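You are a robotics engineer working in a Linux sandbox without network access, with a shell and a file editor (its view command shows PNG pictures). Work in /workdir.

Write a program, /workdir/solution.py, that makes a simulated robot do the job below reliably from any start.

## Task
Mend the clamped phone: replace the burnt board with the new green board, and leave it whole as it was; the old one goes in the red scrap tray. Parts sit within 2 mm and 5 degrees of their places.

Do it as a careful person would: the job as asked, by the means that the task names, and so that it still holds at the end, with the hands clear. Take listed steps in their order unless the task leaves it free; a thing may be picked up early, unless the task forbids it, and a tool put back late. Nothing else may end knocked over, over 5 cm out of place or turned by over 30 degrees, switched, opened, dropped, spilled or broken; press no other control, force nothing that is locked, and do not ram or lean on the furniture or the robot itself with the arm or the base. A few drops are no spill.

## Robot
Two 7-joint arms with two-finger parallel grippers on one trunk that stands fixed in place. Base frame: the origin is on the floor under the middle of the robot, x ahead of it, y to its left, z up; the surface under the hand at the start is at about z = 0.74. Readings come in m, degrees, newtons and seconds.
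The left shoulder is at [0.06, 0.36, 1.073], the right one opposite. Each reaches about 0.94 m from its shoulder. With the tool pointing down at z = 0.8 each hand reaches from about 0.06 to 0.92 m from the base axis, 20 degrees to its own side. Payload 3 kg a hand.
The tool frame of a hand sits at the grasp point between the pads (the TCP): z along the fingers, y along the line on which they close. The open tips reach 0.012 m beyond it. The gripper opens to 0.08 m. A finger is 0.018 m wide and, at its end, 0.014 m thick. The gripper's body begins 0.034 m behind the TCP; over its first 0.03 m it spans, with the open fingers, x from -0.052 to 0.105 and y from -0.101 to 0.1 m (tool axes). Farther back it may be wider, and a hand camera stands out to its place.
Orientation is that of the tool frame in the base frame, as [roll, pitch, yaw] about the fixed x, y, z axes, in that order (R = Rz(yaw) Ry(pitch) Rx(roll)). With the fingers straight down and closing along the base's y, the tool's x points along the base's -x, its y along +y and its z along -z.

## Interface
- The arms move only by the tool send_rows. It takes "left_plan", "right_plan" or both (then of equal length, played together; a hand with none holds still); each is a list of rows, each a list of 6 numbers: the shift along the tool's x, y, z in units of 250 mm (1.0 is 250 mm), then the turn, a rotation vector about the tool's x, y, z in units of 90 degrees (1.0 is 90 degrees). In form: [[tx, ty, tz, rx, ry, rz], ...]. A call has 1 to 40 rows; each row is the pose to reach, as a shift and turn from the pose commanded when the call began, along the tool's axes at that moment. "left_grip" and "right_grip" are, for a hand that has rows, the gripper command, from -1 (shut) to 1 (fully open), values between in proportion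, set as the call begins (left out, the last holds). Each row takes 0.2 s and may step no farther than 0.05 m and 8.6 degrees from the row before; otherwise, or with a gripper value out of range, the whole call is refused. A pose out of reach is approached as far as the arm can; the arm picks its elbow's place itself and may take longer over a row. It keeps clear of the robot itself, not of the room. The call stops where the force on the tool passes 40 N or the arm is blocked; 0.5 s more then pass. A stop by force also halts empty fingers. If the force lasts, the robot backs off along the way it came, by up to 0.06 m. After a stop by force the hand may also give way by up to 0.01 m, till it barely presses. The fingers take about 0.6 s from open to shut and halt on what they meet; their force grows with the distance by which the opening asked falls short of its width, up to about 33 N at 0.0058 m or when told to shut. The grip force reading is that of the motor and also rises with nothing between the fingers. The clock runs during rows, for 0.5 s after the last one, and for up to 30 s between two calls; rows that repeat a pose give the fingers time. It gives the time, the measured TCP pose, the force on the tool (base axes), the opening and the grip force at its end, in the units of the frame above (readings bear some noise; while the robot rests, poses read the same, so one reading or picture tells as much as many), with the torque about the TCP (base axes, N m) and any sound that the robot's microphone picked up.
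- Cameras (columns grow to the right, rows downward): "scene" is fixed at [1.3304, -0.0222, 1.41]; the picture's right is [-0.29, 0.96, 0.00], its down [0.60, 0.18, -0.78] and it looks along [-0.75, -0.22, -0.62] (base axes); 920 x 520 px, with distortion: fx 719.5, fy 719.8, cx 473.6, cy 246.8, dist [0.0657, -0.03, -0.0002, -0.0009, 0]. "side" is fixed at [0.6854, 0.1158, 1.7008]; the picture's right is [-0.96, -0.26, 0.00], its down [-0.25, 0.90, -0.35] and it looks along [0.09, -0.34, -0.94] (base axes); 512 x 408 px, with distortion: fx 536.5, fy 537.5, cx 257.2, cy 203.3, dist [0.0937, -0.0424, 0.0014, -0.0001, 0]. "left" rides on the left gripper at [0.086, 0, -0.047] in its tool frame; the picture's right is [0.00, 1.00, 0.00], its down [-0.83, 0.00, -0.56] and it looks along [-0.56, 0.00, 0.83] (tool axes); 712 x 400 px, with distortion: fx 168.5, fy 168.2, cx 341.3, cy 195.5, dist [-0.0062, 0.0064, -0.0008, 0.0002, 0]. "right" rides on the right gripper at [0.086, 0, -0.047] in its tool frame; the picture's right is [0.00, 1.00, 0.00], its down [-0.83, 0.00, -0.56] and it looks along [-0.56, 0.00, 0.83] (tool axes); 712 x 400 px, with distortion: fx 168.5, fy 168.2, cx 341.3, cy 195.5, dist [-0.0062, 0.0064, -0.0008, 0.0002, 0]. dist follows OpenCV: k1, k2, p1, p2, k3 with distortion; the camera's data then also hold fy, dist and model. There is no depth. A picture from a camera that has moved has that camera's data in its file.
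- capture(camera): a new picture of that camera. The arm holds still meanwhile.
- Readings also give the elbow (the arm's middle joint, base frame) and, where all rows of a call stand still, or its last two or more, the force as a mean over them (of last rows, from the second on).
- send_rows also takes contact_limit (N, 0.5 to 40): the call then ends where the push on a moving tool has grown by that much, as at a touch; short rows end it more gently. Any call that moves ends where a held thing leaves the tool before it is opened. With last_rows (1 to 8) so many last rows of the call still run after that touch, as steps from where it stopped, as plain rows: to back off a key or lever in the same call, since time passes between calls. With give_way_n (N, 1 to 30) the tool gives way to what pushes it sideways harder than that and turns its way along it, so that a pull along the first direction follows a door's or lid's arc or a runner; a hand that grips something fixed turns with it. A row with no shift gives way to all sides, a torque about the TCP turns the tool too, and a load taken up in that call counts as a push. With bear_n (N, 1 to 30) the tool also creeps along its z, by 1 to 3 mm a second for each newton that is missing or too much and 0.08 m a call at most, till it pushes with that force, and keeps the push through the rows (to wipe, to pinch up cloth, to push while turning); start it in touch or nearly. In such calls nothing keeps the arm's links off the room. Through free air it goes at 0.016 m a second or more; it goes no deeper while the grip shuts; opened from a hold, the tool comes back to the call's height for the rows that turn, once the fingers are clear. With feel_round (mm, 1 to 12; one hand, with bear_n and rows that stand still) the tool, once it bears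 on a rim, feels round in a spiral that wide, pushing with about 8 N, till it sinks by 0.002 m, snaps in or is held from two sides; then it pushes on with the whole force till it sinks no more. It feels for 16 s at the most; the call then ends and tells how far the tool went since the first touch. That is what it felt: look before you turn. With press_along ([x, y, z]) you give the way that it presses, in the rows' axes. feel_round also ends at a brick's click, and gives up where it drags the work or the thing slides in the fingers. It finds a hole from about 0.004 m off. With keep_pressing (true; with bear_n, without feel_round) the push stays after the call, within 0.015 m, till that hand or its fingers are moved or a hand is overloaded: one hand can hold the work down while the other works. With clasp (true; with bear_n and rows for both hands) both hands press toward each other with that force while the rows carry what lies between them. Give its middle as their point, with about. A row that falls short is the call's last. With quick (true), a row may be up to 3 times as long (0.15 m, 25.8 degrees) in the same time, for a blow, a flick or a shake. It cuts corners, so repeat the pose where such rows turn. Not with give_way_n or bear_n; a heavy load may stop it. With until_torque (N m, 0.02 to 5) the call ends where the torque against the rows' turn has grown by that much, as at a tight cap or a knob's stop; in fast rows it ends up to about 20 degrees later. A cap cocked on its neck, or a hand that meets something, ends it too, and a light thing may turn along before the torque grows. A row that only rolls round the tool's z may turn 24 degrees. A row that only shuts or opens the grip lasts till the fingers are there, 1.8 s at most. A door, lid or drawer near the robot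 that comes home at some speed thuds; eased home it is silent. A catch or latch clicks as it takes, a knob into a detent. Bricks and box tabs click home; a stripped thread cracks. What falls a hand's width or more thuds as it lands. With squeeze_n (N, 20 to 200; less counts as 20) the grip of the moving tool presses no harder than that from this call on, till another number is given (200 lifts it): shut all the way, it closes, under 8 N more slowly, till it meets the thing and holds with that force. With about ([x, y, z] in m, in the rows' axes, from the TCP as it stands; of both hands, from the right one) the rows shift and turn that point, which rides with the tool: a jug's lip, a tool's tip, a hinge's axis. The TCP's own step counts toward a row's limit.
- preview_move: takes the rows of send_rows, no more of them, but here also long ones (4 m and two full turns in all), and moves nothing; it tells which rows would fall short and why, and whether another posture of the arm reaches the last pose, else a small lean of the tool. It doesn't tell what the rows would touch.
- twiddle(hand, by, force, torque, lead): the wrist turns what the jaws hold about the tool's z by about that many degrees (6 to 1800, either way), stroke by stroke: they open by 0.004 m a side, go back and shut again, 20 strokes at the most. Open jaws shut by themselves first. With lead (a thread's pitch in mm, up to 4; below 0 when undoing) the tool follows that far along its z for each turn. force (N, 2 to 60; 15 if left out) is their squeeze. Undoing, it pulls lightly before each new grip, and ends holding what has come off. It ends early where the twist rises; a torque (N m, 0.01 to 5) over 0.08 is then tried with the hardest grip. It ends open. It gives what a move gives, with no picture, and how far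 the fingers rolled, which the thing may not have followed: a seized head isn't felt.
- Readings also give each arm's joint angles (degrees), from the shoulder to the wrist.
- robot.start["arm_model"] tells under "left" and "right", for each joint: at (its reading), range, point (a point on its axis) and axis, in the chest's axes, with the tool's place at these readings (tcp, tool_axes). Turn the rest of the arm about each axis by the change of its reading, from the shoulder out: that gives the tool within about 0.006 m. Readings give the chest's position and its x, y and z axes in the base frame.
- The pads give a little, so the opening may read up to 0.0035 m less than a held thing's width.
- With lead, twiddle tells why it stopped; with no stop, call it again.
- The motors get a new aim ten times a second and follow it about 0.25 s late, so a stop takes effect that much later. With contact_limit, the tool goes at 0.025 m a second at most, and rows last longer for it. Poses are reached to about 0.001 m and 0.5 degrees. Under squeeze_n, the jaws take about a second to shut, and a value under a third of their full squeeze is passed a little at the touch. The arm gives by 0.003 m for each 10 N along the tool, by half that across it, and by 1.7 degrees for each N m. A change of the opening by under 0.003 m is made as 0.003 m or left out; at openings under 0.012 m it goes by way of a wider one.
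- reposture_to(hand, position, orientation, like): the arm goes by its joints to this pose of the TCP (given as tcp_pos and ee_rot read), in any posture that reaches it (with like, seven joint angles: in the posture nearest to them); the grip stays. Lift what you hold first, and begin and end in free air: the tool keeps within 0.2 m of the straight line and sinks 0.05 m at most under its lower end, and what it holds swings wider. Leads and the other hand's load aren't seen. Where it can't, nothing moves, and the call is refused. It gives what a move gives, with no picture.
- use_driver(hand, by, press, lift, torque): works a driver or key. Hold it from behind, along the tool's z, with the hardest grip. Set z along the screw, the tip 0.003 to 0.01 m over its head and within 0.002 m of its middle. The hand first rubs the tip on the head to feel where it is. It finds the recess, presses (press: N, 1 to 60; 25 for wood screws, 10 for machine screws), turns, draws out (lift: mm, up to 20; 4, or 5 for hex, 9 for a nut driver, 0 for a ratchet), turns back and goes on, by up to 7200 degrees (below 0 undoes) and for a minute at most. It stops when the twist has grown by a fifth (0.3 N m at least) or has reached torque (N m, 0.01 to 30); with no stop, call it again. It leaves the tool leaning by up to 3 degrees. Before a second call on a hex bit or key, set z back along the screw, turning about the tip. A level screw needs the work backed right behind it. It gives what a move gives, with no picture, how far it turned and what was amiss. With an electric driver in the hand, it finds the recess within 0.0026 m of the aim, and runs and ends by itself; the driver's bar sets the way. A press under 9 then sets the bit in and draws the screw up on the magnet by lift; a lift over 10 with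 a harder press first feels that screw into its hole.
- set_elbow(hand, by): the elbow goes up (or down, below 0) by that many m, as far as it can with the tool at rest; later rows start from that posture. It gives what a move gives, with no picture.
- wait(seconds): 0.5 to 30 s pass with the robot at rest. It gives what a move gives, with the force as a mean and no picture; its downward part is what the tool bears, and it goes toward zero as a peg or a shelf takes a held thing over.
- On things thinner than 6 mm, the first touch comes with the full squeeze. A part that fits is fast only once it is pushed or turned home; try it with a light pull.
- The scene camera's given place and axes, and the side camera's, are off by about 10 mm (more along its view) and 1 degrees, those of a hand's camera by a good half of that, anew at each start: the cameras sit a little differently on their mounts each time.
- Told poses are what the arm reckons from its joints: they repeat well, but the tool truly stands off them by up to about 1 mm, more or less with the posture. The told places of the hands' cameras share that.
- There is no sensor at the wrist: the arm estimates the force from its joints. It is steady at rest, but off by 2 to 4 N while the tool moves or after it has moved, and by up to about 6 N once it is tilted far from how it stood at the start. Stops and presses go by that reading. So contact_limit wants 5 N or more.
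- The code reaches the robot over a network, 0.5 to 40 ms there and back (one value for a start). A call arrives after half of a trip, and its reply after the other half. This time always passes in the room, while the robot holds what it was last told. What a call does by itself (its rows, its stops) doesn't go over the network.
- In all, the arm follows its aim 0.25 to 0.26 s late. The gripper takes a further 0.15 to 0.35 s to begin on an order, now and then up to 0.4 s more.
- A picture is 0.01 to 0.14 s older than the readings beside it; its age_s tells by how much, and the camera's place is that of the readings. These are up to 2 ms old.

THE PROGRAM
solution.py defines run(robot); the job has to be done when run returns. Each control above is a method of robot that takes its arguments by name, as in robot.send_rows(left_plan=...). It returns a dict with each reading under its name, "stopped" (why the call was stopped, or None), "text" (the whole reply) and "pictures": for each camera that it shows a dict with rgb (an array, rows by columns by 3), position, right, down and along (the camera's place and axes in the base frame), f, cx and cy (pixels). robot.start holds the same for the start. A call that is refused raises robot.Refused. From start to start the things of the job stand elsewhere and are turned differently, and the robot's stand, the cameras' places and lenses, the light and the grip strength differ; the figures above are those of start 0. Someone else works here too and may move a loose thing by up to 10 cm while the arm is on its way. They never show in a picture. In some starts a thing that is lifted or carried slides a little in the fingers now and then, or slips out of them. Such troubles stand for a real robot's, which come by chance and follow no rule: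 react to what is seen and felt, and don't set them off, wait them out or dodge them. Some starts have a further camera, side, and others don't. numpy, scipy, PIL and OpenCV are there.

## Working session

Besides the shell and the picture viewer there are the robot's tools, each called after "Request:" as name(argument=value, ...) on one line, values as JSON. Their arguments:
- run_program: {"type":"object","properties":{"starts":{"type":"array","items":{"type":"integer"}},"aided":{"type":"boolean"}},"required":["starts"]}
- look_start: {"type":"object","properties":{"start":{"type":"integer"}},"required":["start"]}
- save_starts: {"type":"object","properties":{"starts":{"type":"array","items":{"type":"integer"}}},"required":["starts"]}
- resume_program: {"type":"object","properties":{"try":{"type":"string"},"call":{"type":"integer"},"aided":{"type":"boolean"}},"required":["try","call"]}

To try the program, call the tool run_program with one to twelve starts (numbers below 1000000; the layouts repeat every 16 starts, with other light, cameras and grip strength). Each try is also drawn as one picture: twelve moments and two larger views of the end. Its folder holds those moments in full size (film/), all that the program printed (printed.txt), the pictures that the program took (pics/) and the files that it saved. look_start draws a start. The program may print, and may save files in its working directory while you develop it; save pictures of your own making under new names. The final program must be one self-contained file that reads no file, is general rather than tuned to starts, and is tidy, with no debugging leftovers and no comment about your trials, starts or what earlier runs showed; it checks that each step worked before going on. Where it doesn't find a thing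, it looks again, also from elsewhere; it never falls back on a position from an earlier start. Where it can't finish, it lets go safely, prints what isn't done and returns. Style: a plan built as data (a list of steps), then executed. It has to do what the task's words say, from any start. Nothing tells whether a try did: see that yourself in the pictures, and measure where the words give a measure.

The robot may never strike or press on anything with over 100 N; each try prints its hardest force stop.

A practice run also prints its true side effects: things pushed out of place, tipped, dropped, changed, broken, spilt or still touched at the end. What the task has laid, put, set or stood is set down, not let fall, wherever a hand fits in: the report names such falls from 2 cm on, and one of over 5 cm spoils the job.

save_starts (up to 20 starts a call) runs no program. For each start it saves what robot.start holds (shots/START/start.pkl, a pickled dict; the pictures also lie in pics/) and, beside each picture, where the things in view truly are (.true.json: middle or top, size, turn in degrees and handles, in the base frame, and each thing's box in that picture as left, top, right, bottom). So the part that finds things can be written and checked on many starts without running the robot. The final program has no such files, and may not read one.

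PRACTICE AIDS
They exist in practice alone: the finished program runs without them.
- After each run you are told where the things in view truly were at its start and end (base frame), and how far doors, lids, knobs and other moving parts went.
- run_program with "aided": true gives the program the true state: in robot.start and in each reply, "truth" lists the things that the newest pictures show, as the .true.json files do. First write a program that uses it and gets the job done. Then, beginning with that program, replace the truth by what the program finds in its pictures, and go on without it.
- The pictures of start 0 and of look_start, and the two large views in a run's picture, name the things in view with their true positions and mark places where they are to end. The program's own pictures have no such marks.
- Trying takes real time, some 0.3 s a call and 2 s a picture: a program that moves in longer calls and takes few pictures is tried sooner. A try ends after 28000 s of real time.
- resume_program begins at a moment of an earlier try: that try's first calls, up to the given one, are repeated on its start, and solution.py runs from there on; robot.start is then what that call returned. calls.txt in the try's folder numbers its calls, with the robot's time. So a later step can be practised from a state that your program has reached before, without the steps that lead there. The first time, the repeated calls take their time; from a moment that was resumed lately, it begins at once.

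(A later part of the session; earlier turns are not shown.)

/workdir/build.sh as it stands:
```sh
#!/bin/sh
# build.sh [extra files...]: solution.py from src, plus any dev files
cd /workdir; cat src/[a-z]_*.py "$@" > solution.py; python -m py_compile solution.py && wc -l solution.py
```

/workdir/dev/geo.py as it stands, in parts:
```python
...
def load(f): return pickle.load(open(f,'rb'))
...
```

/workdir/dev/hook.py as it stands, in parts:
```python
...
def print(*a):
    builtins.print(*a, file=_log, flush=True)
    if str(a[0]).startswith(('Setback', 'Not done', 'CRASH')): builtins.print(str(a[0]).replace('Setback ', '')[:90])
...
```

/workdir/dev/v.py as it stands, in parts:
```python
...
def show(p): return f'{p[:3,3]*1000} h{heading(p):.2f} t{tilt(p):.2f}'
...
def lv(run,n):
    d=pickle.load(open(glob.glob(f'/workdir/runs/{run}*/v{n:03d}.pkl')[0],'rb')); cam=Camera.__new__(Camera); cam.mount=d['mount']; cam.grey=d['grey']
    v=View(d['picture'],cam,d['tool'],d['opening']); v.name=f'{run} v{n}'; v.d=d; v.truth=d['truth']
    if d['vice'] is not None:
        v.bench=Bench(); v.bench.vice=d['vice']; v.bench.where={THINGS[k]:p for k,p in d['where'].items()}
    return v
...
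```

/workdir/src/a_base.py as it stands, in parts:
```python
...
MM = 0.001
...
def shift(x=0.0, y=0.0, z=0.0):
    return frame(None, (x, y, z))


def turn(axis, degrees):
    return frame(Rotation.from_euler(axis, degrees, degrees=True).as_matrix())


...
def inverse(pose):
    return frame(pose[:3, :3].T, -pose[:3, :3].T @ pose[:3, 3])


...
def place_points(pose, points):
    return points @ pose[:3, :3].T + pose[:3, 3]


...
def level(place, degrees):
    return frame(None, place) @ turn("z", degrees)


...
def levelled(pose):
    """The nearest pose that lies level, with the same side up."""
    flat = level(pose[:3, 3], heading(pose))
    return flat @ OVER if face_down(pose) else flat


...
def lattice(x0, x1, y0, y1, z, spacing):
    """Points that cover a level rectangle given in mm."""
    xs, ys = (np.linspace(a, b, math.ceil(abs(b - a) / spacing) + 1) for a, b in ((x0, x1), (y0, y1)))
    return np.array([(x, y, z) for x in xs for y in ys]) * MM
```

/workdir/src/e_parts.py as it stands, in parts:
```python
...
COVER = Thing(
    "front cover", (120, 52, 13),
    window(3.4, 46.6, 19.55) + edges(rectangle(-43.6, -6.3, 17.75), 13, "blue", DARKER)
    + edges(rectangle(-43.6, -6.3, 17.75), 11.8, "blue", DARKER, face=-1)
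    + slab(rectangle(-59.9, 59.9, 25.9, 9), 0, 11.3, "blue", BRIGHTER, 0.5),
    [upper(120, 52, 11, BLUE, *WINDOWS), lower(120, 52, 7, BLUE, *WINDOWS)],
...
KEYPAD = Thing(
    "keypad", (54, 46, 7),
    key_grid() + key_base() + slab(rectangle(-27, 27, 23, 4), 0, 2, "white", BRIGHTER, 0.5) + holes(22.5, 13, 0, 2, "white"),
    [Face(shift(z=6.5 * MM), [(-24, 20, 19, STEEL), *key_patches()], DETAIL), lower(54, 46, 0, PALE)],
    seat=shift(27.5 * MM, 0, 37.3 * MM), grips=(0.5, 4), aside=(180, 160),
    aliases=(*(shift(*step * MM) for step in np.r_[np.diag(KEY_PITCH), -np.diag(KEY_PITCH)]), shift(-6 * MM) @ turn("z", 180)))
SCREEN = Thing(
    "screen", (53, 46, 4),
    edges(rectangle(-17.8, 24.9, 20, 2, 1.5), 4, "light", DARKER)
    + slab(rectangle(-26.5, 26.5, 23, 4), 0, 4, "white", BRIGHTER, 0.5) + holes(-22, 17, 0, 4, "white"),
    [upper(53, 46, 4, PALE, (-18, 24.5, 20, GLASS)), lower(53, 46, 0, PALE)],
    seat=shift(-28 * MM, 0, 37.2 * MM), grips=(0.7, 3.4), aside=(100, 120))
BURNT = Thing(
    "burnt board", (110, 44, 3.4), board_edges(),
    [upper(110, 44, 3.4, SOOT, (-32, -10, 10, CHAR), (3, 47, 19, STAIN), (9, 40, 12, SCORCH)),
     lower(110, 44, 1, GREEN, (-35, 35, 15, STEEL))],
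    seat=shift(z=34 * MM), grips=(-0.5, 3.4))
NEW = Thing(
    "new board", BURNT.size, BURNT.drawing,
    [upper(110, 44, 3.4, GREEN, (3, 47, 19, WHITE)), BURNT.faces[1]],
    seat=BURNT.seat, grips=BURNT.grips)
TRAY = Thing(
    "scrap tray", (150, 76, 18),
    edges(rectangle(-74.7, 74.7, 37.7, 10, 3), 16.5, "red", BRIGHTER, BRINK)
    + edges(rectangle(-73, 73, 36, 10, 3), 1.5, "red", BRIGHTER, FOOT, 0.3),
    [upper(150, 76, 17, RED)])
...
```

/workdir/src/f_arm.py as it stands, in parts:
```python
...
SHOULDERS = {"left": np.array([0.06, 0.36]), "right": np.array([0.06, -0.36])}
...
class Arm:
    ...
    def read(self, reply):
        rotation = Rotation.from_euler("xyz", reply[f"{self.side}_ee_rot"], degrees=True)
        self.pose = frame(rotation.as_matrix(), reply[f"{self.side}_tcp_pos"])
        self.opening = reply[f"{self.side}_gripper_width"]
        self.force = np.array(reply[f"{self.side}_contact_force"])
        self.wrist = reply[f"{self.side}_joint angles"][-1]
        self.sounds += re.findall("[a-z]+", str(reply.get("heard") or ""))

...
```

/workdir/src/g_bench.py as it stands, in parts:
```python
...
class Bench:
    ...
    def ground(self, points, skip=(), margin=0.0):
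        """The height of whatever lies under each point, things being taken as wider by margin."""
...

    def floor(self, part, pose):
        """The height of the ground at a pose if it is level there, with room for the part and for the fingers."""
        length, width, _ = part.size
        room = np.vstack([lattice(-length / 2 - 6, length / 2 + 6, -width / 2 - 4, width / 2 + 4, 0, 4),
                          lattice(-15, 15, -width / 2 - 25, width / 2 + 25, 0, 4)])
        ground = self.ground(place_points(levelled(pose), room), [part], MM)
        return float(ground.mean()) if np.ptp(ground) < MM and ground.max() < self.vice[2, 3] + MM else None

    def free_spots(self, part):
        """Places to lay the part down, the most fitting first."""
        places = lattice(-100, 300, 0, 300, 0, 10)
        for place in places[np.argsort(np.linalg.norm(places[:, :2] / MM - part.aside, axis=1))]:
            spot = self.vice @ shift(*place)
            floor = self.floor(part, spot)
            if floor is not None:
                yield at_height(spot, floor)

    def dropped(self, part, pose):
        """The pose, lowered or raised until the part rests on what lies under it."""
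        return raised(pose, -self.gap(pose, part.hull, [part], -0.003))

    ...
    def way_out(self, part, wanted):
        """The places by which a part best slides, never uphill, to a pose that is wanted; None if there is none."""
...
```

```bash
cd /workdir && cat > t2.py <<'EOF'
exec(open('/workdir/dev/v.py').read())
import time
v=lv('024_start27',30); b=v.bench; print({k:(inverse(b.vice)@p)[:3,3].round(3).tolist() for k,p in b.where.items()})
print(show(b.vice))
st=lambda g: np.linalg.norm(g[:2,3]-SHOULDERS['right'])
b.where={TRAY:b.where[TRAY]}
for p in (COVER,KEYPAD,SCREEN): b.where[p]=next(b.free_spots(p))
print({k:(inverse(b.vice)@p)[:3,3].round(3).tolist() for k,p in b.where.items()})
part=NEW
xs=range(-150,200,10)
for y in range(300,-110,-10):
    row=''
    for x in xs:
        g=b.dropped(part,b.vice@shift(x*MM,y*MM))
        ok=b.floor(part,g) is not None
        z=(g[2,3]-b.vice[2,3])/MM
        row+=f'{z:3.0f}'+('*' if ok and st(g)<.76 else ' ')
    print(f'{y:4d}',row)
print('    ',''.join(f'{x:4d}' for x in xs))
EOF
python t2.py
```

```text
{scrap tray: [0.001, 0.205, 0.001], new board: [0.0, 0.121, 0.009], front cover: [0.27, 0.179, -0.008], keypad: [0.18, 0.12, -0.008], screen: [0.1, 0.1, -0.001], burnt board: [0.0, 0.205, 0.003]}
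[ 835.71 -203.43  748.3 ] h89.87 t0.01
{scrap tray: [0.001, 0.205, 0.001], front cover: [0.28, 0.22, -0.008], keypad: [0.18, 0.16, -0.008], screen: [0.1, 0.12, 0.0]}
 300  -8* -8* -8* -8* -8* -8* -8* -8* -8* -8* -8* -8* -8* -8* -8* -8* -8* -8* -8* -8* -8* -8* -8* -8* -8* -8* -8* -8* -8* -8* -8* -8* -8* -8* -8*
 290  -8  -8  -8  -8  -8  -8  -8  -8  -8  -8  -8  -8  -8  -8  -8  -8  -8  -8  -8  -8  -8  -8  -8  -8  -8  -8  -8  -8  -8  -8  -8  -8* -8* -8* -8*
 280  -8  -8  -8  -8  -8  -8  -8  -8  -8  -8  -8  -8  -8  -8  -8  -8  -8  -8  -8  -8  -8  -8  -8  -8  -8  -8  -8  -8  -8  -8  -8  -8* -8* -8* -8*
 270  -8  -8  -8  -8  -8  -8  -8  -8  -8  -8  -8  -8  -8  -8  -8  -8  -8  -8  -8  -8  -8  -8  -8  -8  -8  -8  -8  -8  -8  -8  -8  -8  -8  -8  -8 
 260   0   0   0   5   5   5   5   5   5   5   5   5   5   5   5   5   5  19  19  19  19  19  19  19  19  19  19  19  19  -0  -0  -0   5   5   5 
 250   0   0   0  19  19  19  19  19  19  19  19  19  19  19  19  19  19  19  19  19  19  19  19  19  19  19  19  19  19  -0  -0  -0   5   5   5 
 240  44  29  14  19  19  19  19  19  19  19  19  19  19  19  19  19  19  19  19  19  19  19  19  19  19  19  19  19  19  -0  -0  -0   5   5   5 
 230  44  29  14  19  19  19  19  19  19  19  19  19  19  19  19  19  19  19  19  19  19  19  19  19  19  19  19  19  19  -0  -0  -0   5   5   5 
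 220  44  29  14  19  19  19  19  19  19  19  19  19  19  19  19  19  19  19  19  19  19  19  19  19  19  19  19  19  19  -0  -0  -0   5   5   5 
 210  44  29  14   5   5   5   5   5   5   5   5   5   5   5   5   5   5  19  19  19  19  19  19  19  19  19  19  19  19  -0  -0  -0   5   5   5 
 200  44  29  14   5   5   5   5   5   5   5   5   5   5   5   5   5   5  19  19  19  19  19  19  19  19  19  19  19  19  -0  -0  -0   5   5   5 
 190  44  29  14  19  19  19  19  19  19  19  19  19  19  19  19  19  19  19  19  19  19  19  19  19  19  19  19  19  19  -0  -0  -0   5   5   5 
 180  44  29  14  19  19  19  19  19  19  19  19  19  19  19  19  19  19  19  19  19  19  19  19  19  19  19  19  19  19  -0  -0  -0   5   5   5 
 170  44  29  14  19  19  19  19  19  19  19  19  19  19  19  19  19  19  19  19  19  19  19  19  19  19  19  19  19  19  -0  -0  -0  -0  -0  -1 
 160  44  29  14  19  19  19  19  19  19  19  19  19  19  19  19  19  19  19  19  19  19  19  19  19  19  19  19  19  19   4   4   4   4  -0  -1 
 150  44  29  14  19  19  19  19  19  19  19  19  19  19  19  19  19  19  19  19  19  19  19  19  19  19  19  19  19  19   4   4   4   4  -0  -1 
 140  44  29  14   0   0   0   0   8   8   8   8   8   8   8   8   8   8   8   8   8   8   8   8   8   4   4   4   4   4   4   4   4   4  -0  -1 
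 130  44  29  14   0   0   0   0   8   8   8   8   8   8   8   8   8   8   8   8   8   8   8   8   8   4   4   4   4   4   4   4   4   4  -0  -1 
 120  44  29  14   0   0   0   0   8   8   8   8   8   8   8   8   8   8   8   8   8   8   8   8   8   4   4   4   4   4   4   4   4   4  -0  -1 
 110  44  29  14   0   0   0   0   8   8   8   8   8   8   8   8   8   8   8   8   8   8   8   8   8   4   4   4   4   4   4   4   4   4  -0  -8 
 100  44  29  14   0   0   0   0   8   8   8   8   8   8   8   8   8   8   8   8   8   8   8   8   8   4   4   4   4   4   4   4   4   4  -0  -8 
  90  44  29  14   0   0   0   0   0   0   0   0   0   0   0   0   0  -0  -0   4   4   4   4   4   4   4   4   4   4   4   4   4   4   4  -0  -8 
  80  44  29  14   0   0   0   0   0   0   0   0   0   0   0   0   0  -0  -0   4   4   4   4   4   4   4   4   4   4   4   4   4   4   4  -0  -8 
  70  44  29  14   9   9   9   9   9   9   9   9   9   9   9   9   9   9   9   9   9   9   9   9   9   9   9   9   9   9  -0  -0  -0  -0  -0  -8 
  60  44  29  14   9   9   9   9   9   9   9   9   9   9   9   9   9   9   9   9   9   9   9   9   9   9   9   9   9   9  -0  -0  -0  -0  -0  -8 
  50  44  29  14   9   9   9   9   9   9   9   9   9   9   9   9   9   9   9   9   9   9   9   9   9   9   9   9   9   9  -0  -0  -0  -0  -0  -8 
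  40  44  29  14   9  30  41  41  41  41  41  41  41  41  41  41  41  30  30  30  30  30  30  30  30  30  30  30   9   9  -0  -0  -0  -0  -0  -8 
  30  44  29  14  29  30  41  41  41  41  41  41  41  41  41  41  41  41  41  41  41  41  41  41  41  41  41  30  28   9  -0  -0  -0  -0  -0  -8 
  20  44  29  14  29  30  41  41  41  41  41  41  41  41  41  41  41  41  41  41  41  41  41  41  41  41  41  30  28  27  -0  -0  -0  -0  -0  -8 
  10  44  29  14  29  30  41  41  41  41  41  41  41  41  41  41  41  41  41  41  41  41  41  41  41  41  41  30  28  27  -0  -0  -0  -0  -0  -8 
   0  44  29  14  29  30  41  41  41  41  41  41  41  41  41  41  41  41  41  41  41  41  41  41  41  41  41  30  28  27  -0  -0  -0  -0  -0  -8 
 -10  44  29  14  29  30  41  41  41  41  41  41  41  41  41  41  41  41  41  41  41  41  41  41  41  41  41  30  28  27  -0  -0  -0  -0  -0  -8 
 -20  44  29  14  29  30  41  41  41  41  41  41  41  41  41  41  41  41  41  41  41  41  41  41  41  41  41  30  28  27  -0  -0  -0  -0  -0  -8 
 -30  44  29  14  29  30  41  41  41  41  41  41  41  41  41  41  41  41  41  41  41  41  41  41  41  41  41  30  28   9  -0  -0  -0  -0  -0  -8 
 -40  44  29  14   9  30  41  41  41  41  41  41  41  41  41  41  41  33  33  33  33  33  33  33  33  33  33  30   9   9  -0  -0  -0  -0  -0  -8 
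 -50  44  29  14   9   9   9   9   9   9   9   9   9   9   9   9   9   9   9   9   9   9   9   9   9   9   9   9   9   9  -0  -0  -0  -0  -0  -8 
 -60  44  29  14   9   9   9   9   9   9   9   9   9   9   9   9   9   9   9   9   9   9   9   9   9   9   9   9   9   9  -0  -0  -0  -0  -0  -8 
 -70  44  29  14   9   9   9   9   9   9   9   9   9   9   9   9   9   9   9   9   9   9   9   9   9   9   9   9   9   9  -0  -0  -0  -0  -0  -8 
 -80  44  29  14   0   0   0   0   0   0   0   0   0   0   0   0  -0  -0  -0  -0  -0  -0  -0  -0  -0  -0  -0  -0  -0  -0  -0  -0  -0  -0  -0  -8 
 -90  44  29  14   0   0   0   0   0   0   0   0   0   0   0   0  -0  -0  -0  -0  -0  -0  -0  -0  -0  -0  -0  -0  -0  -0  -0  -0  -0  -0  -0  -8 
-100  44  29  14   0   0   0   0   0   0   0   0   0   0   0   0  -0  -0  -0  -0  -0  -0  -0  -0  -0  -0  -0  -0  -0  -0  -0  -0  -0  -0  -0  -8 
     -150-140-130-120-110-100 -90 -80 -70 -60 -50 -40 -30 -20 -10   0  10  20  30  40  50  60  70  80  90 100 110 120 130 140 150 160 170 180 190
```

View /workdir/start0/pics/000_side.png

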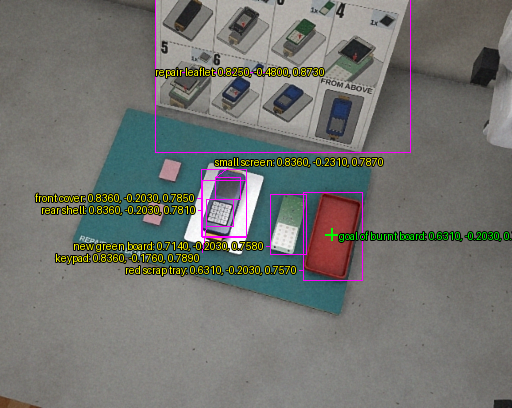

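View /workdir/start0/pics/000_scene.png

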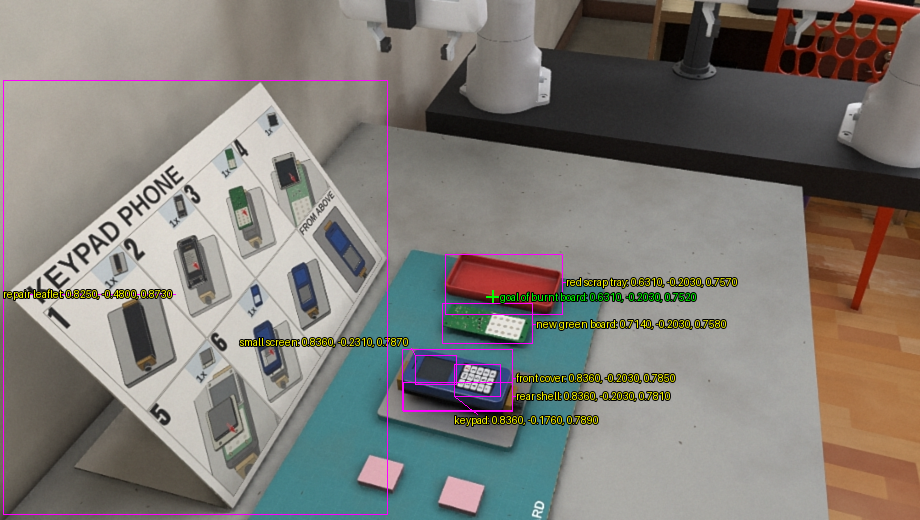

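```bash
cd /workdir && python - <<'EOF'
import re
s=open('src/g_bench.py').read()
old=s[s.index('    def floor(self'):s.index('    def free_spots')]
new='''    def floor(self, part, pose):
        """The height of the ground at a pose if it is level under the fingers and nowhere higher round the part."""
        length, width, _ = part.size
        middle, whole = (self.ground(place_points(levelled(pose), lattice(-x, x, -y, y, 0, 4)), [part], MM)
                         for x, y in ((15, width / 2 + 25), (length / 2 + 6, width / 2 + 4)))
        top = max(middle.max(), whole.max())
        return float(middle.mean()) if top - middle.min() < MM and top < self.vice[2, 3] + MM else None

'''
open('src/g_bench.py','w').write(s.replace(old,new))
EOF
cat > t2.py <<'EOF'
exec(open('/workdir/dev/v.py').read())
import time
v=lv('024_start27',30); b=v.bench
st=lambda g: np.linalg.norm(g[:2,3]-SHOULDERS['right'])
b.where={TRAY:b.where[TRAY]}
for p in (COVER,KEYPAD,SCREEN): b.where[p]=next(b.free_spots(p))
print({k:(inverse(b.vice)@p)[:3,3].round(3).tolist() for k,p in b.where.items()})
for part,pose in ((NEW,level((.775,-.204,.755),90)@turn('x',-23)),(NEW,level((.775,-.204,.755),90)@turn('x',23)),(NEW,level((.752,-.204,.748),90)),(NEW,level((.752,-.204,.758),110)),(BURNT,level((.68,-.204,.76),90)@turn('x',20)),(KEYPAD,level((.79,.02,.74),90)),(KEYPAD,pickle.load(open('/tmp/true_018_start0_18.pkl','rb')))):
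    old=dict(b.where); b.where[part]=pose; t=time.time()
    r=b.way_out(part,lambda g: st(g)<.76 and b.floor(part,g) is not None)
    print(part.name,round(time.time()-t,1),r and [tuple(int(round(x*100)) for x in s[:2]) for s in r]); b.where=old
EOF
python t2.py; ./build.sh dev/hook.py
```

```text
{scrap tray: [0.001, 0.205, 0.001], front cover: [0.28, 0.22, -0.008], keypad: [0.18, 0.16, -0.008], screen: [0.1, 0.12, 0.0]}
new board 0.7 [(0, 0), (0, -1), (0, -2), (0, -3), (0, -4), (0, -5), (0, -6), (0, -7), (0, -8), (-1, -9), (-2, -10), (-3, -10)]
new board 0.8 [(0, 0), (0, -1), (0, -2), (0, -3), (0, -4), (0, -5), (0, -6), (0, -7), (0, -8), (-1, -9), (-2, -10), (-3, -10)]
new board 0.1 [(0, 0), (0, -1), (0, -2), (0, -3), (0, -4), (0, -5), (0, -6), (0, -7), (0, -8), (0, -9), (0, -10)]
new board 1.0 [(0, 0), (0, -1), (0, -2), (0, -3), (0, -4), (0, -5), (0, -6), (-1, -7), (-2, -8), (-1, -9), (-2, -10)]
burnt board 0.9 [(0, 0), (1, -1), (1, -2), (2, -3), (2, -4), (2, -5), (2, -6), (2, -7), (2, -8), (2, -9), (2, -10)]
keypad 0.4 [(0, 0), (-1, -1), (-2, -2), (-3, -3), (-4, -4), (-5, -5)]
keypad 1.4 [(0, 0), (-1, 0), (-2, -1), (-3, -1), (-4, -2), (-4, -3), (-4, -4), (-4, -5), (-4, -6), (-4, -7), (-4, -8), (-4, -9), (-5, -10), (-6, -11), (-7, -12), (-8, -12)]
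1641 solution.py
```

Request:
run_program(starts=[27,31,32,33,34,35,36,37,38,39,40,41], aided=true)

```text
start 27: the program ran to its end; ended at 316 s after 223 calls; force stops 0; side effects: none; picture: runs/025_start27/film.png
truly, at the start (base frame, m): new green board middle [0.714, -0.203, 0.758], turned -180.0 degrees; small screen middle [0.836, -0.231, 0.787], turned -180.0 degrees; keypad middle [0.836, -0.175, 0.789], turned -180.0 degrees; rear shell middle [0.836, -0.203, 0.781], turned -180.0 degrees; front cover middle [0.836, -0.203, 0.785], turned -180.0 degrees; scrap top [0.631, -0.203, 0.752], turned -180.0 degrees; red scrap tray middle [0.631, -0.203, 0.757], turned -180.0 degrees; repair leaflet middle [0.859, -0.474, 0.873], turned -179.0 degrees
truly, at the end (base frame, m): new green board middle [0.836, -0.202, 0.784], turned -180.0 degrees; small screen middle [0.836, -0.23, 0.787], turned -180.0 degrees; keypad middle [0.836, -0.175, 0.789], turned 180.0 degrees; rear shell middle [0.836, -0.202, 0.781], turned -180.0 degrees; front cover middle [0.836, -0.202, 0.785], turned -180.0 degrees; burnt board middle [0.631, -0.201, 0.754], turned -179.0 degrees; scrap top [0.631, -0.203, 0.752], turned -180.0 degrees; red scrap tray middle [0.631, -0.203, 0.757], turned -180.0 degrees

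start 31: the program ran to its end; ended at 307 s after 223 calls; force stops 0; side effects: none; picture: runs/025_start31/film.png
truly, at the start (base frame, m): new green board middle [0.714, -0.203, 0.758], turned -180.0 degrees; small screen middle [0.836, -0.231, 0.787], turned -180.0 degrees; keypad middle [0.836, -0.175, 0.789], turned -180.0 degrees; rear shell middle [0.836, -0.203, 0.781], turned -180.0 degrees; front cover middle [0.836, -0.203, 0.785], turned -180.0 degrees; scrap top [0.631, -0.203, 0.752], turned -180.0 degrees; repair leaflet middle [0.836, -0.479, 0.873], turned -180.0 degrees; red scrap tray middle [0.631, -0.203, 0.757], turned -180.0 degrees
truly, at the end (base frame, m): new green board middle [0.836, -0.202, 0.784], turned -180.0 degrees; small screen middle [0.836, -0.23, 0.787], turned -180.0 degrees; keypad middle [0.836, -0.175, 0.789], turned -180.0 degrees; rear shell middle [0.836, -0.203, 0.781], turned -180.0 degrees; front cover middle [0.836, -0.203, 0.785], turned -180.0 degrees; burnt board middle [0.631, -0.201, 0.754], turned 180.0 degrees; scrap top [0.631, -0.203, 0.752], turned -180.0 degrees; red scrap tray middle [0.631, -0.203, 0.757], turned -180.0 degrees

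start 32: the program ran to its end; ended at 481 s after 305 calls; force stops 0; side effects: none; picture: runs/025_start32/film.png
truly, at the start (base frame, m): new green board middle [0.714, -0.203, 0.758], turned -180.0 degrees; small screen middle [0.836, -0.231, 0.787], turned -180.0 degrees; keypad middle [0.836, -0.175, 0.789], turned -180.0 degrees; rear shell middle [0.836, -0.203, 0.781], turned -180.0 degrees; front cover middle [0.836, -0.203, 0.785], turned -180.0 degrees; scrap top [0.631, -0.203, 0.752], turned -180.0 degrees; red scrap tray middle [0.631, -0.203, 0.757], turned -180.0 degrees; repair leaflet middle [0.825, -0.479, 0.873], turned -179.0 degrees; phone vice middle [0.836, -0.203, 0.762], turned -180.0 degrees; repair job board middle [0.836, -0.213, 0.748], turned -180.0 degrees
truly, at the end (base frame, m): new green board middle [0.836, -0.202, 0.784], turned -180.0 degrees; small screen middle [0.836, -0.23, 0.787], turned -180.0 degrees; keypad middle [0.836, -0.175, 0.789], turned 180.0 degrees; rear shell middle [0.836, -0.202, 0.781], turned -180.0 degrees; front cover middle [0.836, -0.202, 0.785], turned 180.0 degrees; burnt board middle [0.631, -0.2, 0.754], turned 180.0 degrees; scrap top [0.631, -0.203, 0.752], turned -180.0 degrees; red scrap tray middle [0.631, -0.203, 0.757], turned -180.0 degrees
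(fit the keypad): the arm stopped: stopped in row 8 (right hand): the held thing left the 
(fit the keypad): the arm stopped: stopped in row 8 (right hand): the held thing left the

start 33: the program ran to its end; ended at 314 s after 223 calls; force stops 0; side effects: none; picture: runs/025_start33/film.png
truly, at the start (base frame, m): new green board middle [0.714, -0.203, 0.758], turned -180.0 degrees; small screen middle [0.836, -0.231, 0.787], turned -180.0 degrees; keypad middle [0.836, -0.175, 0.789], turned -180.0 degrees; rear shell middle [0.836, -0.203, 0.781], turned -180.0 degrees; front cover middle [0.836, -0.203, 0.785], turned -180.0 degrees; scrap top [0.631, -0.203, 0.752], turned -180.0 degrees; red scrap tray middle [0.631, -0.203, 0.757], turned -180.0 degrees; phone vice middle [0.836, -0.203, 0.762], turned -180.0 degrees
truly, at the end (base frame, m): new green board middle [0.836, -0.203, 0.784], turned -179.0 degrees; small screen middle [0.836, -0.23, 0.787], turned -179.0 degrees; keypad middle [0.836, -0.175, 0.789], turned -179.0 degrees; rear shell middle [0.836, -0.203, 0.781], turned -180.0 degrees; front cover middle [0.836, -0.202, 0.785], turned -180.0 degrees; burnt board middle [0.631, -0.201, 0.754], turned -179.0 degrees; scrap top [0.631, -0.203, 0.752], turned -180.0 degrees; red scrap tray middle [0.631, -0.203, 0.757], turned -180.0 degrees

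start 34: the program ran to its end; ended at 359 s after 250 calls; force stops 0; side effects: none; picture: runs/025_start34/film.png
truly, at the start (base frame, m): new green board middle [0.714, -0.203, 0.758], turned -180.0 degrees; small screen middle [0.836, -0.231, 0.787], turned -180.0 degrees; keypad middle [0.836, -0.175, 0.789], turned -180.0 degrees; rear shell middle [0.836, -0.203, 0.781], turned -180.0 degrees; front cover middle [0.836, -0.203, 0.785], turned -180.0 degrees; scrap top [0.631, -0.203, 0.752], turned -180.0 degrees; red scrap tray middle [0.631, -0.203, 0.757], turned -180.0 degrees; repair leaflet middle [0.825, -0.477, 0.873], turned -180.0 degrees; phone vice middle [0.836, -0.203, 0.762], turned -180.0 degrees; repair job board middle [0.836, -0.213, 0.748], turned -180.0 degrees
truly, at the end (base frame, m): new green board middle [0.836, -0.202, 0.784], turned 180.0 degrees; small screen middle [0.836, -0.23, 0.787], turned 180.0 degrees; keypad middle [0.836, -0.175, 0.789], turned 180.0 degrees; rear shell middle [0.836, -0.203, 0.781], turned 180.0 degrees; front cover middle [0.836, -0.203, 0.785], turned -180.0 degrees; burnt board middle [0.631, -0.201, 0.754], turned 180.0 degrees; scrap top [0.631, -0.203, 0.752], turned -180.0 degrees; red scrap tray middle [0.631, -0.203, 0.757], turned -180.0 degrees
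(take the keypad out): the arm stopped: stopped in row 6 (right hand): the held thing left

start 35: the program ran to its end; ended at 292 s after 217 calls; force stops 0; side effects: none; picture: runs/025_start35/film.png
truly, at the start (base frame, m): new green board middle [0.714, -0.203, 0.758], turned -180.0 degrees; small screen middle [0.836, -0.231, 0.787], turned -180.0 degrees; keypad middle [0.836, -0.175, 0.789], turned -180.0 degrees; rear shell middle [0.836, -0.203, 0.781], turned -180.0 degrees; front cover middle [0.836, -0.203, 0.785], turned -180.0 degrees; scrap top [0.631, -0.203, 0.752], turned -180.0 degrees; red scrap tray middle [0.631, -0.203, 0.757], turned -180.0 degrees
truly, at the end (base frame, m): new green board middle [0.836, -0.202, 0.784], turned -180.0 degrees; small screen middle [0.836, -0.23, 0.787], turned -180.0 degrees; keypad middle [0.835, -0.175, 0.789], turned -180.0 degrees; rear shell middle [0.835, -0.203, 0.781], turned -180.0 degrees; front cover middle [0.835, -0.203, 0.785], turned -180.0 degrees; burnt board middle [0.631, -0.2, 0.754], turned -179.0 degrees; scrap top [0.631, -0.203, 0.752], turned -180.0 degrees; red scrap tray middle [0.631, -0.203, 0.757], turned -180.0 degrees

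start 36: the program ran to its end; ended at 291 s after 216 calls; force stops 0; side effects: none; picture: runs/025_start36/film.png
truly, at the start (base frame, m): new green board middle [0.714, -0.203, 0.758], turned -180.0 degrees; small screen middle [0.836, -0.231, 0.787], turned -180.0 degrees; keypad middle [0.836, -0.175, 0.789], turned -180.0 degrees; rear shell middle [0.836, -0.203, 0.781], turned -180.0 degrees; front cover middle [0.836, -0.203, 0.785], turned -180.0 degrees; scrap top [0.618, -0.197, 0.752], turned -170.0 degrees; red scrap tray middle [0.618, -0.197, 0.757], turned -170.0 degrees; repair leaflet middle [0.83, -0.476, 0.873], turned 178.0 degrees; phone vice middle [0.836, -0.203, 0.762], turned -180.0 degrees; repair job board middle [0.836, -0.213, 0.748], turned -180.0 degrees
truly, at the end (base frame, m): new green board middle [0.835, -0.202, 0.784], turned 180.0 degrees; small screen middle [0.835, -0.231, 0.787], turned 180.0 degrees; keypad middle [0.835, -0.175, 0.789], turned 180.0 degrees; rear shell middle [0.836, -0.203, 0.781], turned -180.0 degrees; front cover middle [0.836, -0.203, 0.785], turned 180.0 degrees; burnt board middle [0.617, -0.196, 0.754], turned -171.0 degrees; scrap top [0.618, -0.197, 0.752], turned -170.0 degrees; red scrap tray middle [0.618, -0.197, 0.757], turned -170.0 degrees

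start 37: the program ran to its end; ended at 299 s after 220 calls; force stops 0; side effects: none; picture: runs/025_start37/film.png
truly, at the start (base frame, m): new green board middle [0.714, -0.203, 0.758], turned -180.0 degrees; small screen middle [0.836, -0.231, 0.787], turned -180.0 degrees; keypad middle [0.836, -0.175, 0.789], turned -180.0 degrees; rear shell middle [0.836, -0.203, 0.781], turned -180.0 degrees; front cover middle [0.836, -0.203, 0.785], turned -180.0 degrees; scrap top [0.631, -0.203, 0.752], turned -180.0 degrees; red scrap tray middle [0.631, -0.203, 0.757], turned -180.0 degrees; repair leaflet middle [0.861, -0.479, 0.873], turned -178.0 degrees; phone vice middle [0.836, -0.203, 0.762], turned -180.0 degrees
truly, at the end (base frame, m): new green board middle [0.837, -0.202, 0.784], turned 180.0 degrees; small screen middle [0.837, -0.23, 0.787], turned 180.0 degrees; keypad middle [0.837, -0.175, 0.789], turned 180.0 degrees; rear shell middle [0.836, -0.203, 0.781], turned 180.0 degrees; front cover middle [0.836, -0.203, 0.785], turned -180.0 degrees; burnt board middle [0.631, -0.201, 0.754], turned -180.0 degrees; scrap top [0.631, -0.203, 0.752], turned -180.0 degrees; red scrap tray middle [0.631, -0.203, 0.757], turned -180.0 degrees

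start 38: the program ran to its end; ended at 311 s after 224 calls; force stops 0; side effects: none; picture: runs/025_start38/film.png
truly, at the start (base frame, m): new green board middle [0.714, -0.203, 0.758], turned -180.0 degrees; small screen middle [0.836, -0.231, 0.787], turned -180.0 degrees; keypad middle [0.836, -0.175, 0.789], turned -180.0 degrees; rear shell middle [0.836, -0.203, 0.781], turned -180.0 degrees; front cover middle [0.836, -0.203, 0.785], turned -180.0 degrees; scrap top [0.631, -0.203, 0.752], turned -180.0 degrees; red scrap tray middle [0.631, -0.203, 0.757], turned -180.0 degrees
truly, at the end (base frame, m): new green board middle [0.836, -0.202, 0.784], turned -180.0 degrees; small screen middle [0.836, -0.23, 0.787], turned -180.0 degrees; keypad middle [0.836, -0.175, 0.789], turned -180.0 degrees; rear shell middle [0.836, -0.203, 0.781], turned -180.0 degrees; front cover middle [0.836, -0.203, 0.785], turned 180.0 degrees; burnt board middle [0.631, -0.201, 0.754], turned 180.0 degrees; scrap top [0.631, -0.203, 0.752], turned -180.0 degrees; red scrap tray middle [0.631, -0.203, 0.757], turned -180.0 degrees

start 39: the program ran to its end; ended at 290 s after 214 calls; force stops 0; side effects: none; picture: runs/025_start39/film.png
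truly, at the start (base frame, m): new green board middle [0.714, -0.203, 0.758], turned -180.0 degrees; small screen middle [0.836, -0.231, 0.787], turned -180.0 degrees; keypad middle [0.836, -0.175, 0.789], turned -180.0 degrees; rear shell middle [0.836, -0.203, 0.781], turned -180.0 degrees; front cover middle [0.836, -0.203, 0.785], turned -180.0 degrees; scrap top [0.631, -0.203, 0.752], turned -180.0 degrees; red scrap tray middle [0.631, -0.203, 0.757], turned -180.0 degrees
truly, at the end (base frame, m): new green board middle [0.836, -0.203, 0.784], turned -180.0 degrees; small screen middle [0.836, -0.231, 0.787], turned -180.0 degrees; keypad middle [0.836, -0.175, 0.789], turned -180.0 degrees; rear shell middle [0.836, -0.203, 0.781], turned -180.0 degrees; front cover middle [0.836, -0.203, 0.785], turned 180.0 degrees; burnt board middle [0.631, -0.201, 0.754], turned 180.0 degrees; scrap top [0.631, -0.203, 0.752], turned -180.0 degrees; red scrap tray middle [0.631, -0.203, 0.757], turned -180.0 degrees

start 40: the program ran to its end; ended at 307 s after 218 calls; force stops 0; side effects: none; picture: runs/025_start40/film.png
truly, at the start (base frame, m): new green board middle [0.714, -0.203, 0.758], turned -180.0 degrees; small screen middle [0.836, -0.231, 0.787], turned -180.0 degrees; keypad middle [0.836, -0.175, 0.789], turned -180.0 degrees; rear shell middle [0.836, -0.203, 0.781], turned -180.0 degrees; front cover middle [0.836, -0.203, 0.785], turned -180.0 degrees; scrap top [0.631, -0.203, 0.752], turned -180.0 degrees; red scrap tray middle [0.631, -0.203, 0.757], turned -180.0 degrees
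truly, at the end (base frame, m): new green board middle [0.836, -0.202, 0.784], turned 180.0 degrees; small screen middle [0.837, -0.231, 0.787], turned 180.0 degrees; keypad middle [0.836, -0.175, 0.789], turned -180.0 degrees; rear shell middle [0.836, -0.203, 0.781], turned -180.0 degrees; front cover middle [0.836, -0.203, 0.785], turned -180.0 degrees; burnt board middle [0.631, -0.201, 0.754], turned 180.0 degrees; scrap top [0.631, -0.203, 0.752], turned -180.0 degrees; red scrap tray middle [0.631, -0.203, 0.757], turned -180.0 degrees; repair leaflet middle [0.785, -0.473, 0.873], turned 180.0 degrees

start 41: the program ran to its end; ended at 298 s after 220 calls; force stops 0; side effects: none; picture: runs/025_start41/film.png
truly, at the start (base frame, m): new green board middle [0.714, -0.203, 0.758], turned -180.0 degrees; small screen middle [0.836, -0.231, 0.787], turned -180.0 degrees; keypad middle [0.836, -0.175, 0.789], turned -180.0 degrees; rear shell middle [0.836, -0.203, 0.781], turned -180.0 degrees; front cover middle [0.836, -0.203, 0.785], turned -180.0 degrees; scrap top [0.631, -0.203, 0.752], turned -180.0 degrees; red scrap tray middle [0.631, -0.203, 0.757], turned -180.0 degrees; repair leaflet middle [0.834, -0.484, 0.873], turned 179.0 degrees
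truly, at the end (base frame, m): new green board middle [0.836, -0.202, 0.784], turned -180.0 degrees; small screen middle [0.837, -0.23, 0.787], turned 179.0 degrees; keypad middle [0.836, -0.175, 0.789], turned -180.0 degrees; rear shell middle [0.836, -0.203, 0.781], turned -180.0 degrees; front cover middle [0.836, -0.203, 0.785], turned -180.0 degrees; burnt board middle [0.631, -0.202, 0.754], turned 180.0 degrees; scrap top [0.631, -0.203, 0.752], turned -180.0 degrees; red scrap tray middle [0.631, -0.203, 0.757], turned -180.0 degrees
```

View /workdir/runs/025_start32/film.png

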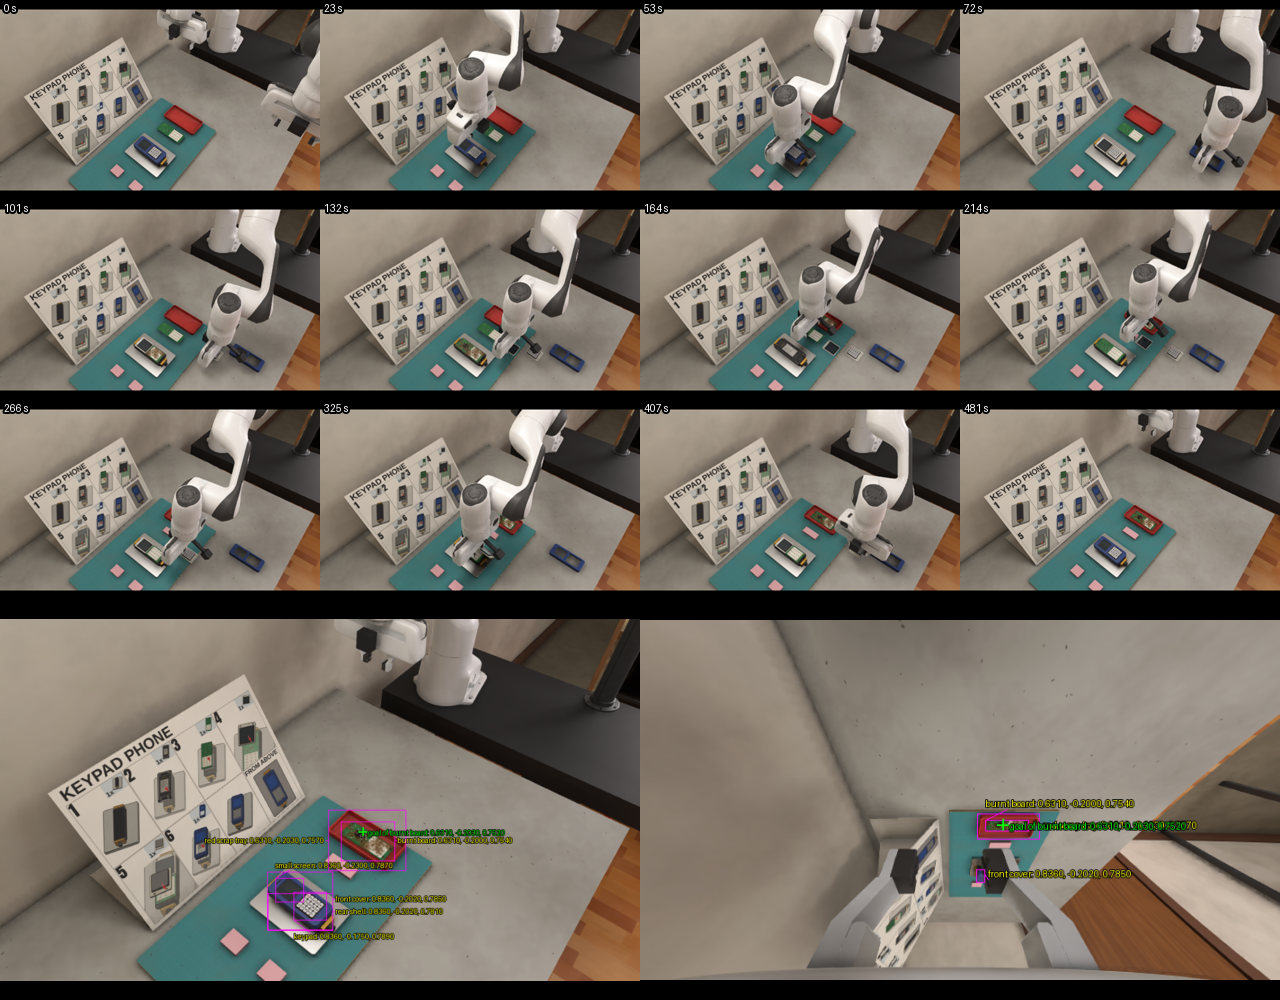

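```bash
cd /workdir && cp -r src old/src2 && ./build.sh && grep -v -E "play|preview|  look|  vice" runs/025_start32/log.txt | cut -c1-220 | tail -60
```

```text
1572 solution.py
   measure screen 2 [713.6 -138.7 748.6 h89.2 t0.0] 0.89 m 0.7  TRUE [0.713, -0.139, 0.75] foot [0.748, 0.752] h89 t0
  in_hand screen 0.1 0.1 -1.2 -0.0 0.1 0.1 0.95 [713.6 -138.8 781.2 h89.3 t0.1] TRUE [0.713, -0.139, 0.783] foot [0.781, 0.785] h89 t0
  in_hand screen 0.0 0.2 -1.2 -0.1 0.1 0.0 0.87 [835.5 -231.2 803.8 h89.8 t0.2] TRUE [0.835, -0.231, 0.805] foot [0.803, 0.807] h90 t0
 INSERT
   measure screen 1 [836.2 -231.0 785.5 h90.5 t0.0] 0.98 m 0.84 seat -0.2 -0.2 -0.8 0.0 -0.0 0.2 TRUE [0.836, -0.23, 0.787] foot [0.785, 0.789] h90 t0
Done: fit the screen
   measure keypad 1 [674.2 -23.7 740.8 h90.3 t0.0] 0.88 m 0.53  TRUE [0.674, -0.024, 0.743] foot [0.74, 0.747] h90 t0
 GRASP keypad Grasp(way=0, x=0, higher=0, pitch=0, room=7)
   measure keypad 1 [674.4 -23.9 741.0 h90.3 t0.0] 0.82 m 0.42  TRUE [0.674, -0.024, 0.743] foot [0.74, 0.747] h90 t0
   measure keypad 2 [674.3 -23.6 741.2 h90.3 t0.0] 0.84 m 0.46  TRUE [0.674, -0.024, 0.743] foot [0.74, 0.747] h90 t0
  in_hand keypad 0.4 0.4 -0.0 -0.1 -0.7 0.1 0.72 [674.0 -23.2 780.8 h90.4 t0.7] TRUE [0.674, -0.024, 0.783] foot [0.78, 0.786] h90 t0
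Setback (fit the keypad): the arm stopped: stopped in row 8 (right hand): the held thing left the tool; the commanded pose is now the measured one
 REGROUP
 SEEK
  hunt keypad [744.9 -91.0 752.3 h90.7 t180.0] 0.65 [744.9 -90.9 749.6 h90.6 t0.0] 0.64 [841.5 -180.1 783.8 h-85.4 t172.4] 0.13 TRUE [0.745, -0.091, 0.751] foot [0.748, 0.755] h90 t0
   measure keypad 2 [745.1 -91.0 751.9 h90.8 t180.0] 0.89 m 0.49  TRUE [0.745, -0.091, 0.751] foot [0.748, 0.755] h90 t0
  hunt keypad [745.0 -90.9 749.3 h90.6 t0.0] 0.62 [745.1 -91.0 751.9 h90.8 t180.0] 0.49 [745.1 -91.1 751.9 h-89.1 t180.0] 0.37 TRUE [0.745, -0.091, 0.751] foot [0.748, 0.755] h90 t0
   measure screen 1 [836.3 -230.9 785.6 h90.5 t0.0] 0.93 m 0.76 seat -0.2 -0.2 -0.7 0.0 -0.0 0.2 TRUE [0.836, -0.23, 0.787] foot [0.785, 0.789] h90 t0
   measure keypad 1 [745.0 -90.8 749.0 h90.6 t2.5] 0.87 m 0.48  TRUE [0.745, -0.091, 0.751] foot [0.748, 0.755] h90 t0
   measure keypad 2 [745.0 -91.0 749.4 h90.5 t0.0] 0.87 m 0.58  TRUE [0.745, -0.091, 0.751] foot [0.748, 0.755] h90 t0
 GRASP keypad Grasp(way=0, x=0, higher=0, pitch=0, room=7)
   measure keypad 1 [744.9 -90.8 749.1 h90.5 t0.0] 0.86 m 0.44  TRUE [0.745, -0.091, 0.751] foot [0.748, 0.755] h90 t0
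   measure keypad 2 [745.0 -91.0 749.2 h90.4 t0.0] 0.85 m 0.51  TRUE [0.745, -0.091, 0.751] foot [0.748, 0.755] h90 t0
  in_hand keypad 0.9 0.4 0.3 -0.1 -1.0 0.2 0.78 [744.3 -90.6 781.2 h90.6 t1.0] TRUE [0.744, -0.091, 0.783] foot [0.78, 0.787] h90 t0
Setback (fit the keypad): the arm stopped: stopped in row 8 (right hand): the held thing left the tool; the commanded pose is now the measured one
 REGROUP
 SEEK
  hunt keypad [807.1 -149.8 776.7 h90.0 t51.5] 0.42 [805.3 -149.7 778.3 h89.3 t128.6] 0.19 [794.4 -153.1 789.1 h127.0 t97.3] 0.19 TRUE [0.805, -0.15, 0.778] foot [0.758, 0.798] h89 t52
   measure keypad 2 [807.0 -149.8 777.4 h90.0 t51.9] 0.82 m 0.51  TRUE [0.805, -0.15, 0.778] foot [0.758, 0.798] h89 t52
  hunt keypad [807.0 -149.8 777.4 h90.0 t51.9] 0.51 [805.2 -149.9 778.9 h89.9 t127.8] 0.24 [805.4 -149.9 778.8 h-90.1 t128.1] 0.18 TRUE [0.805, -0.15, 0.778] foot [0.758, 0.798] h89 t52
 GRASP keypad Grasp(way=90, x=8, higher=-3, pitch=-45, room=7)
   measure keypad 1 [807.0 -149.8 777.4 h89.4 t53.0] 0.93 m 0.7  TRUE [0.805, -0.15, 0.778] foot [0.758, 0.798] h89 t52
   measure keypad 2 [807.0 -149.8 777.4 h89.9 t52.4] 0.84 m 0.53  TRUE [0.805, -0.15, 0.778] foot [0.758, 0.798] h89 t52
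  in_hand keypad 0.2 -0.2 0.2 0.1 0.1 0.0 0.79 [806.8 -149.6 808.3 h89.9 t52.3] TRUE [0.804, -0.15, 0.809] foot [0.789, 0.83] h89 t52
 SET_DOWN
  in_hand keypad -0.2 -0.3 -0.2 -0.2 0.0 0.0 0.76 [675.2 -13.2 783.5 h0.5 t0.2] TRUE [0.675, -0.013, 0.786] foot [0.782, 0.79] h0 t1
   measure keypad 1 [675.3 -13.6 741.1 h0.4 t0.0] 0.91 m 0.66  TRUE [0.675, -0.014, 0.743] foot [0.74, 0.747] h0 t0
   measure screen 1 [836.3 -231.0 785.5 h90.3 t0.0] 0.96 m 0.8 seat -0.4 -0.2 -0.8 0.0 -0.0 -0.0 TRUE [0.836, -0.231, 0.787] foot [0.785, 0.789] h90 t0
   measure keypad 1 [675.3 -13.4 741.0 h0.5 t0.0] 0.85 m 0.6  TRUE [0.675, -0.014, 0.743] foot [0.74, 0.747] h0 t0
 GRASP keypad Grasp(way=180, x=0, higher=0, pitch=0, room=7)
   measure keypad 1 [675.5 -13.4 741.0 h0.4 t0.0] 0.88 m 0.52  TRUE [0.675, -0.014, 0.743] foot [0.74, 0.747] h0 t0
   measure keypad 2 [675.3 -13.4 741.1 h0.5 t0.0] 0.86 m 0.56  TRUE [0.675, -0.014, 0.743] foot [0.74, 0.747] h0 t0
  in_hand keypad -0.1 0.1 -0.1 0.0 1.0 0.0 0.73 [675.4 -13.5 780.9 h0.5 t1.0] TRUE [0.676, -0.014, 0.783] foot [0.78, 0.787] h0 t0
  in_hand keypad -0.0 0.2 0.3 0.1 1.8 -0.0 0.68 [836.3 -174.4 805.5 h90.4 t2.0] TRUE [0.836, -0.174, 0.808] foot [0.804, 0.811] h90 t0
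 INSERT
   measure keypad 1 [835.6 -174.3 786.8 h90.3 t0.0] 0.88 m 0.52 seat 0.6 0.4 0.4 0.0 -0.0 0.1 TRUE [0.836, -0.175, 0.789] foot [0.785, 0.792] h90 t0
Done: fit the keypad
   measure front cover 1 [614.9 76.6 740.7 h90.2 t0.0] 0.88 m 0.64  TRUE [0.615, 0.077, 0.747] foot [0.74, 0.753] h90 t0
 GRASP front cover Grasp(way=0, x=0, higher=0, pitch=0, room=7)
   measure front cover 1 [615.2 76.7 740.7 h90.3 t0.0] 0.87 m 0.63  TRUE [0.615, 0.077, 0.747] foot [0.74, 0.753] h90 t0
   measure front cover 2 [615.1 76.7 740.6 h90.3 t0.0] 0.86 m 0.61  TRUE [0.615, 0.077, 0.747] foot [0.74, 0.753] h90 t0
  in_hand front cover 0.7 0.5 0.2 -0.1 -0.2 0.3 0.81 [614.2 77.9 781.3 h90.5 t0.3] TRUE [0.614, 0.078, 0.787] foot [0.78, 0.794] h90 t0
  in_hand front cover 0.9 0.6 0.2 -0.3 -0.2 0.3 0.7 [835.8 -201.8 806.8 h90.6 t0.4] TRUE [0.836, -0.202, 0.812] foot [0.806, 0.819] h90 t0
 INSERT
   measure front cover 1 [836.2 -203.6 780.1 h90.4 t0.0] 0.89 m 0.51 seat -1.0 0.0 0.8 0.0 -0.0 0.1 TRUE [0.836, -0.203, 0.786] foot [0.779, 0.792] h90 t0
Done: put the cover on
   measure front cover 1 [836.1 -203.2 779.0 h90.2 t0.0] 0.84 m 0.46 seat -0.5 0.2 -0.3 0.0 -0.0 -0.0 TRUE [0.836, -0.202, 0.785] foot [0.778, 0.791] h90 t0
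Done: press the cover home
Done: take the hand away
real 417 cpu 48
```

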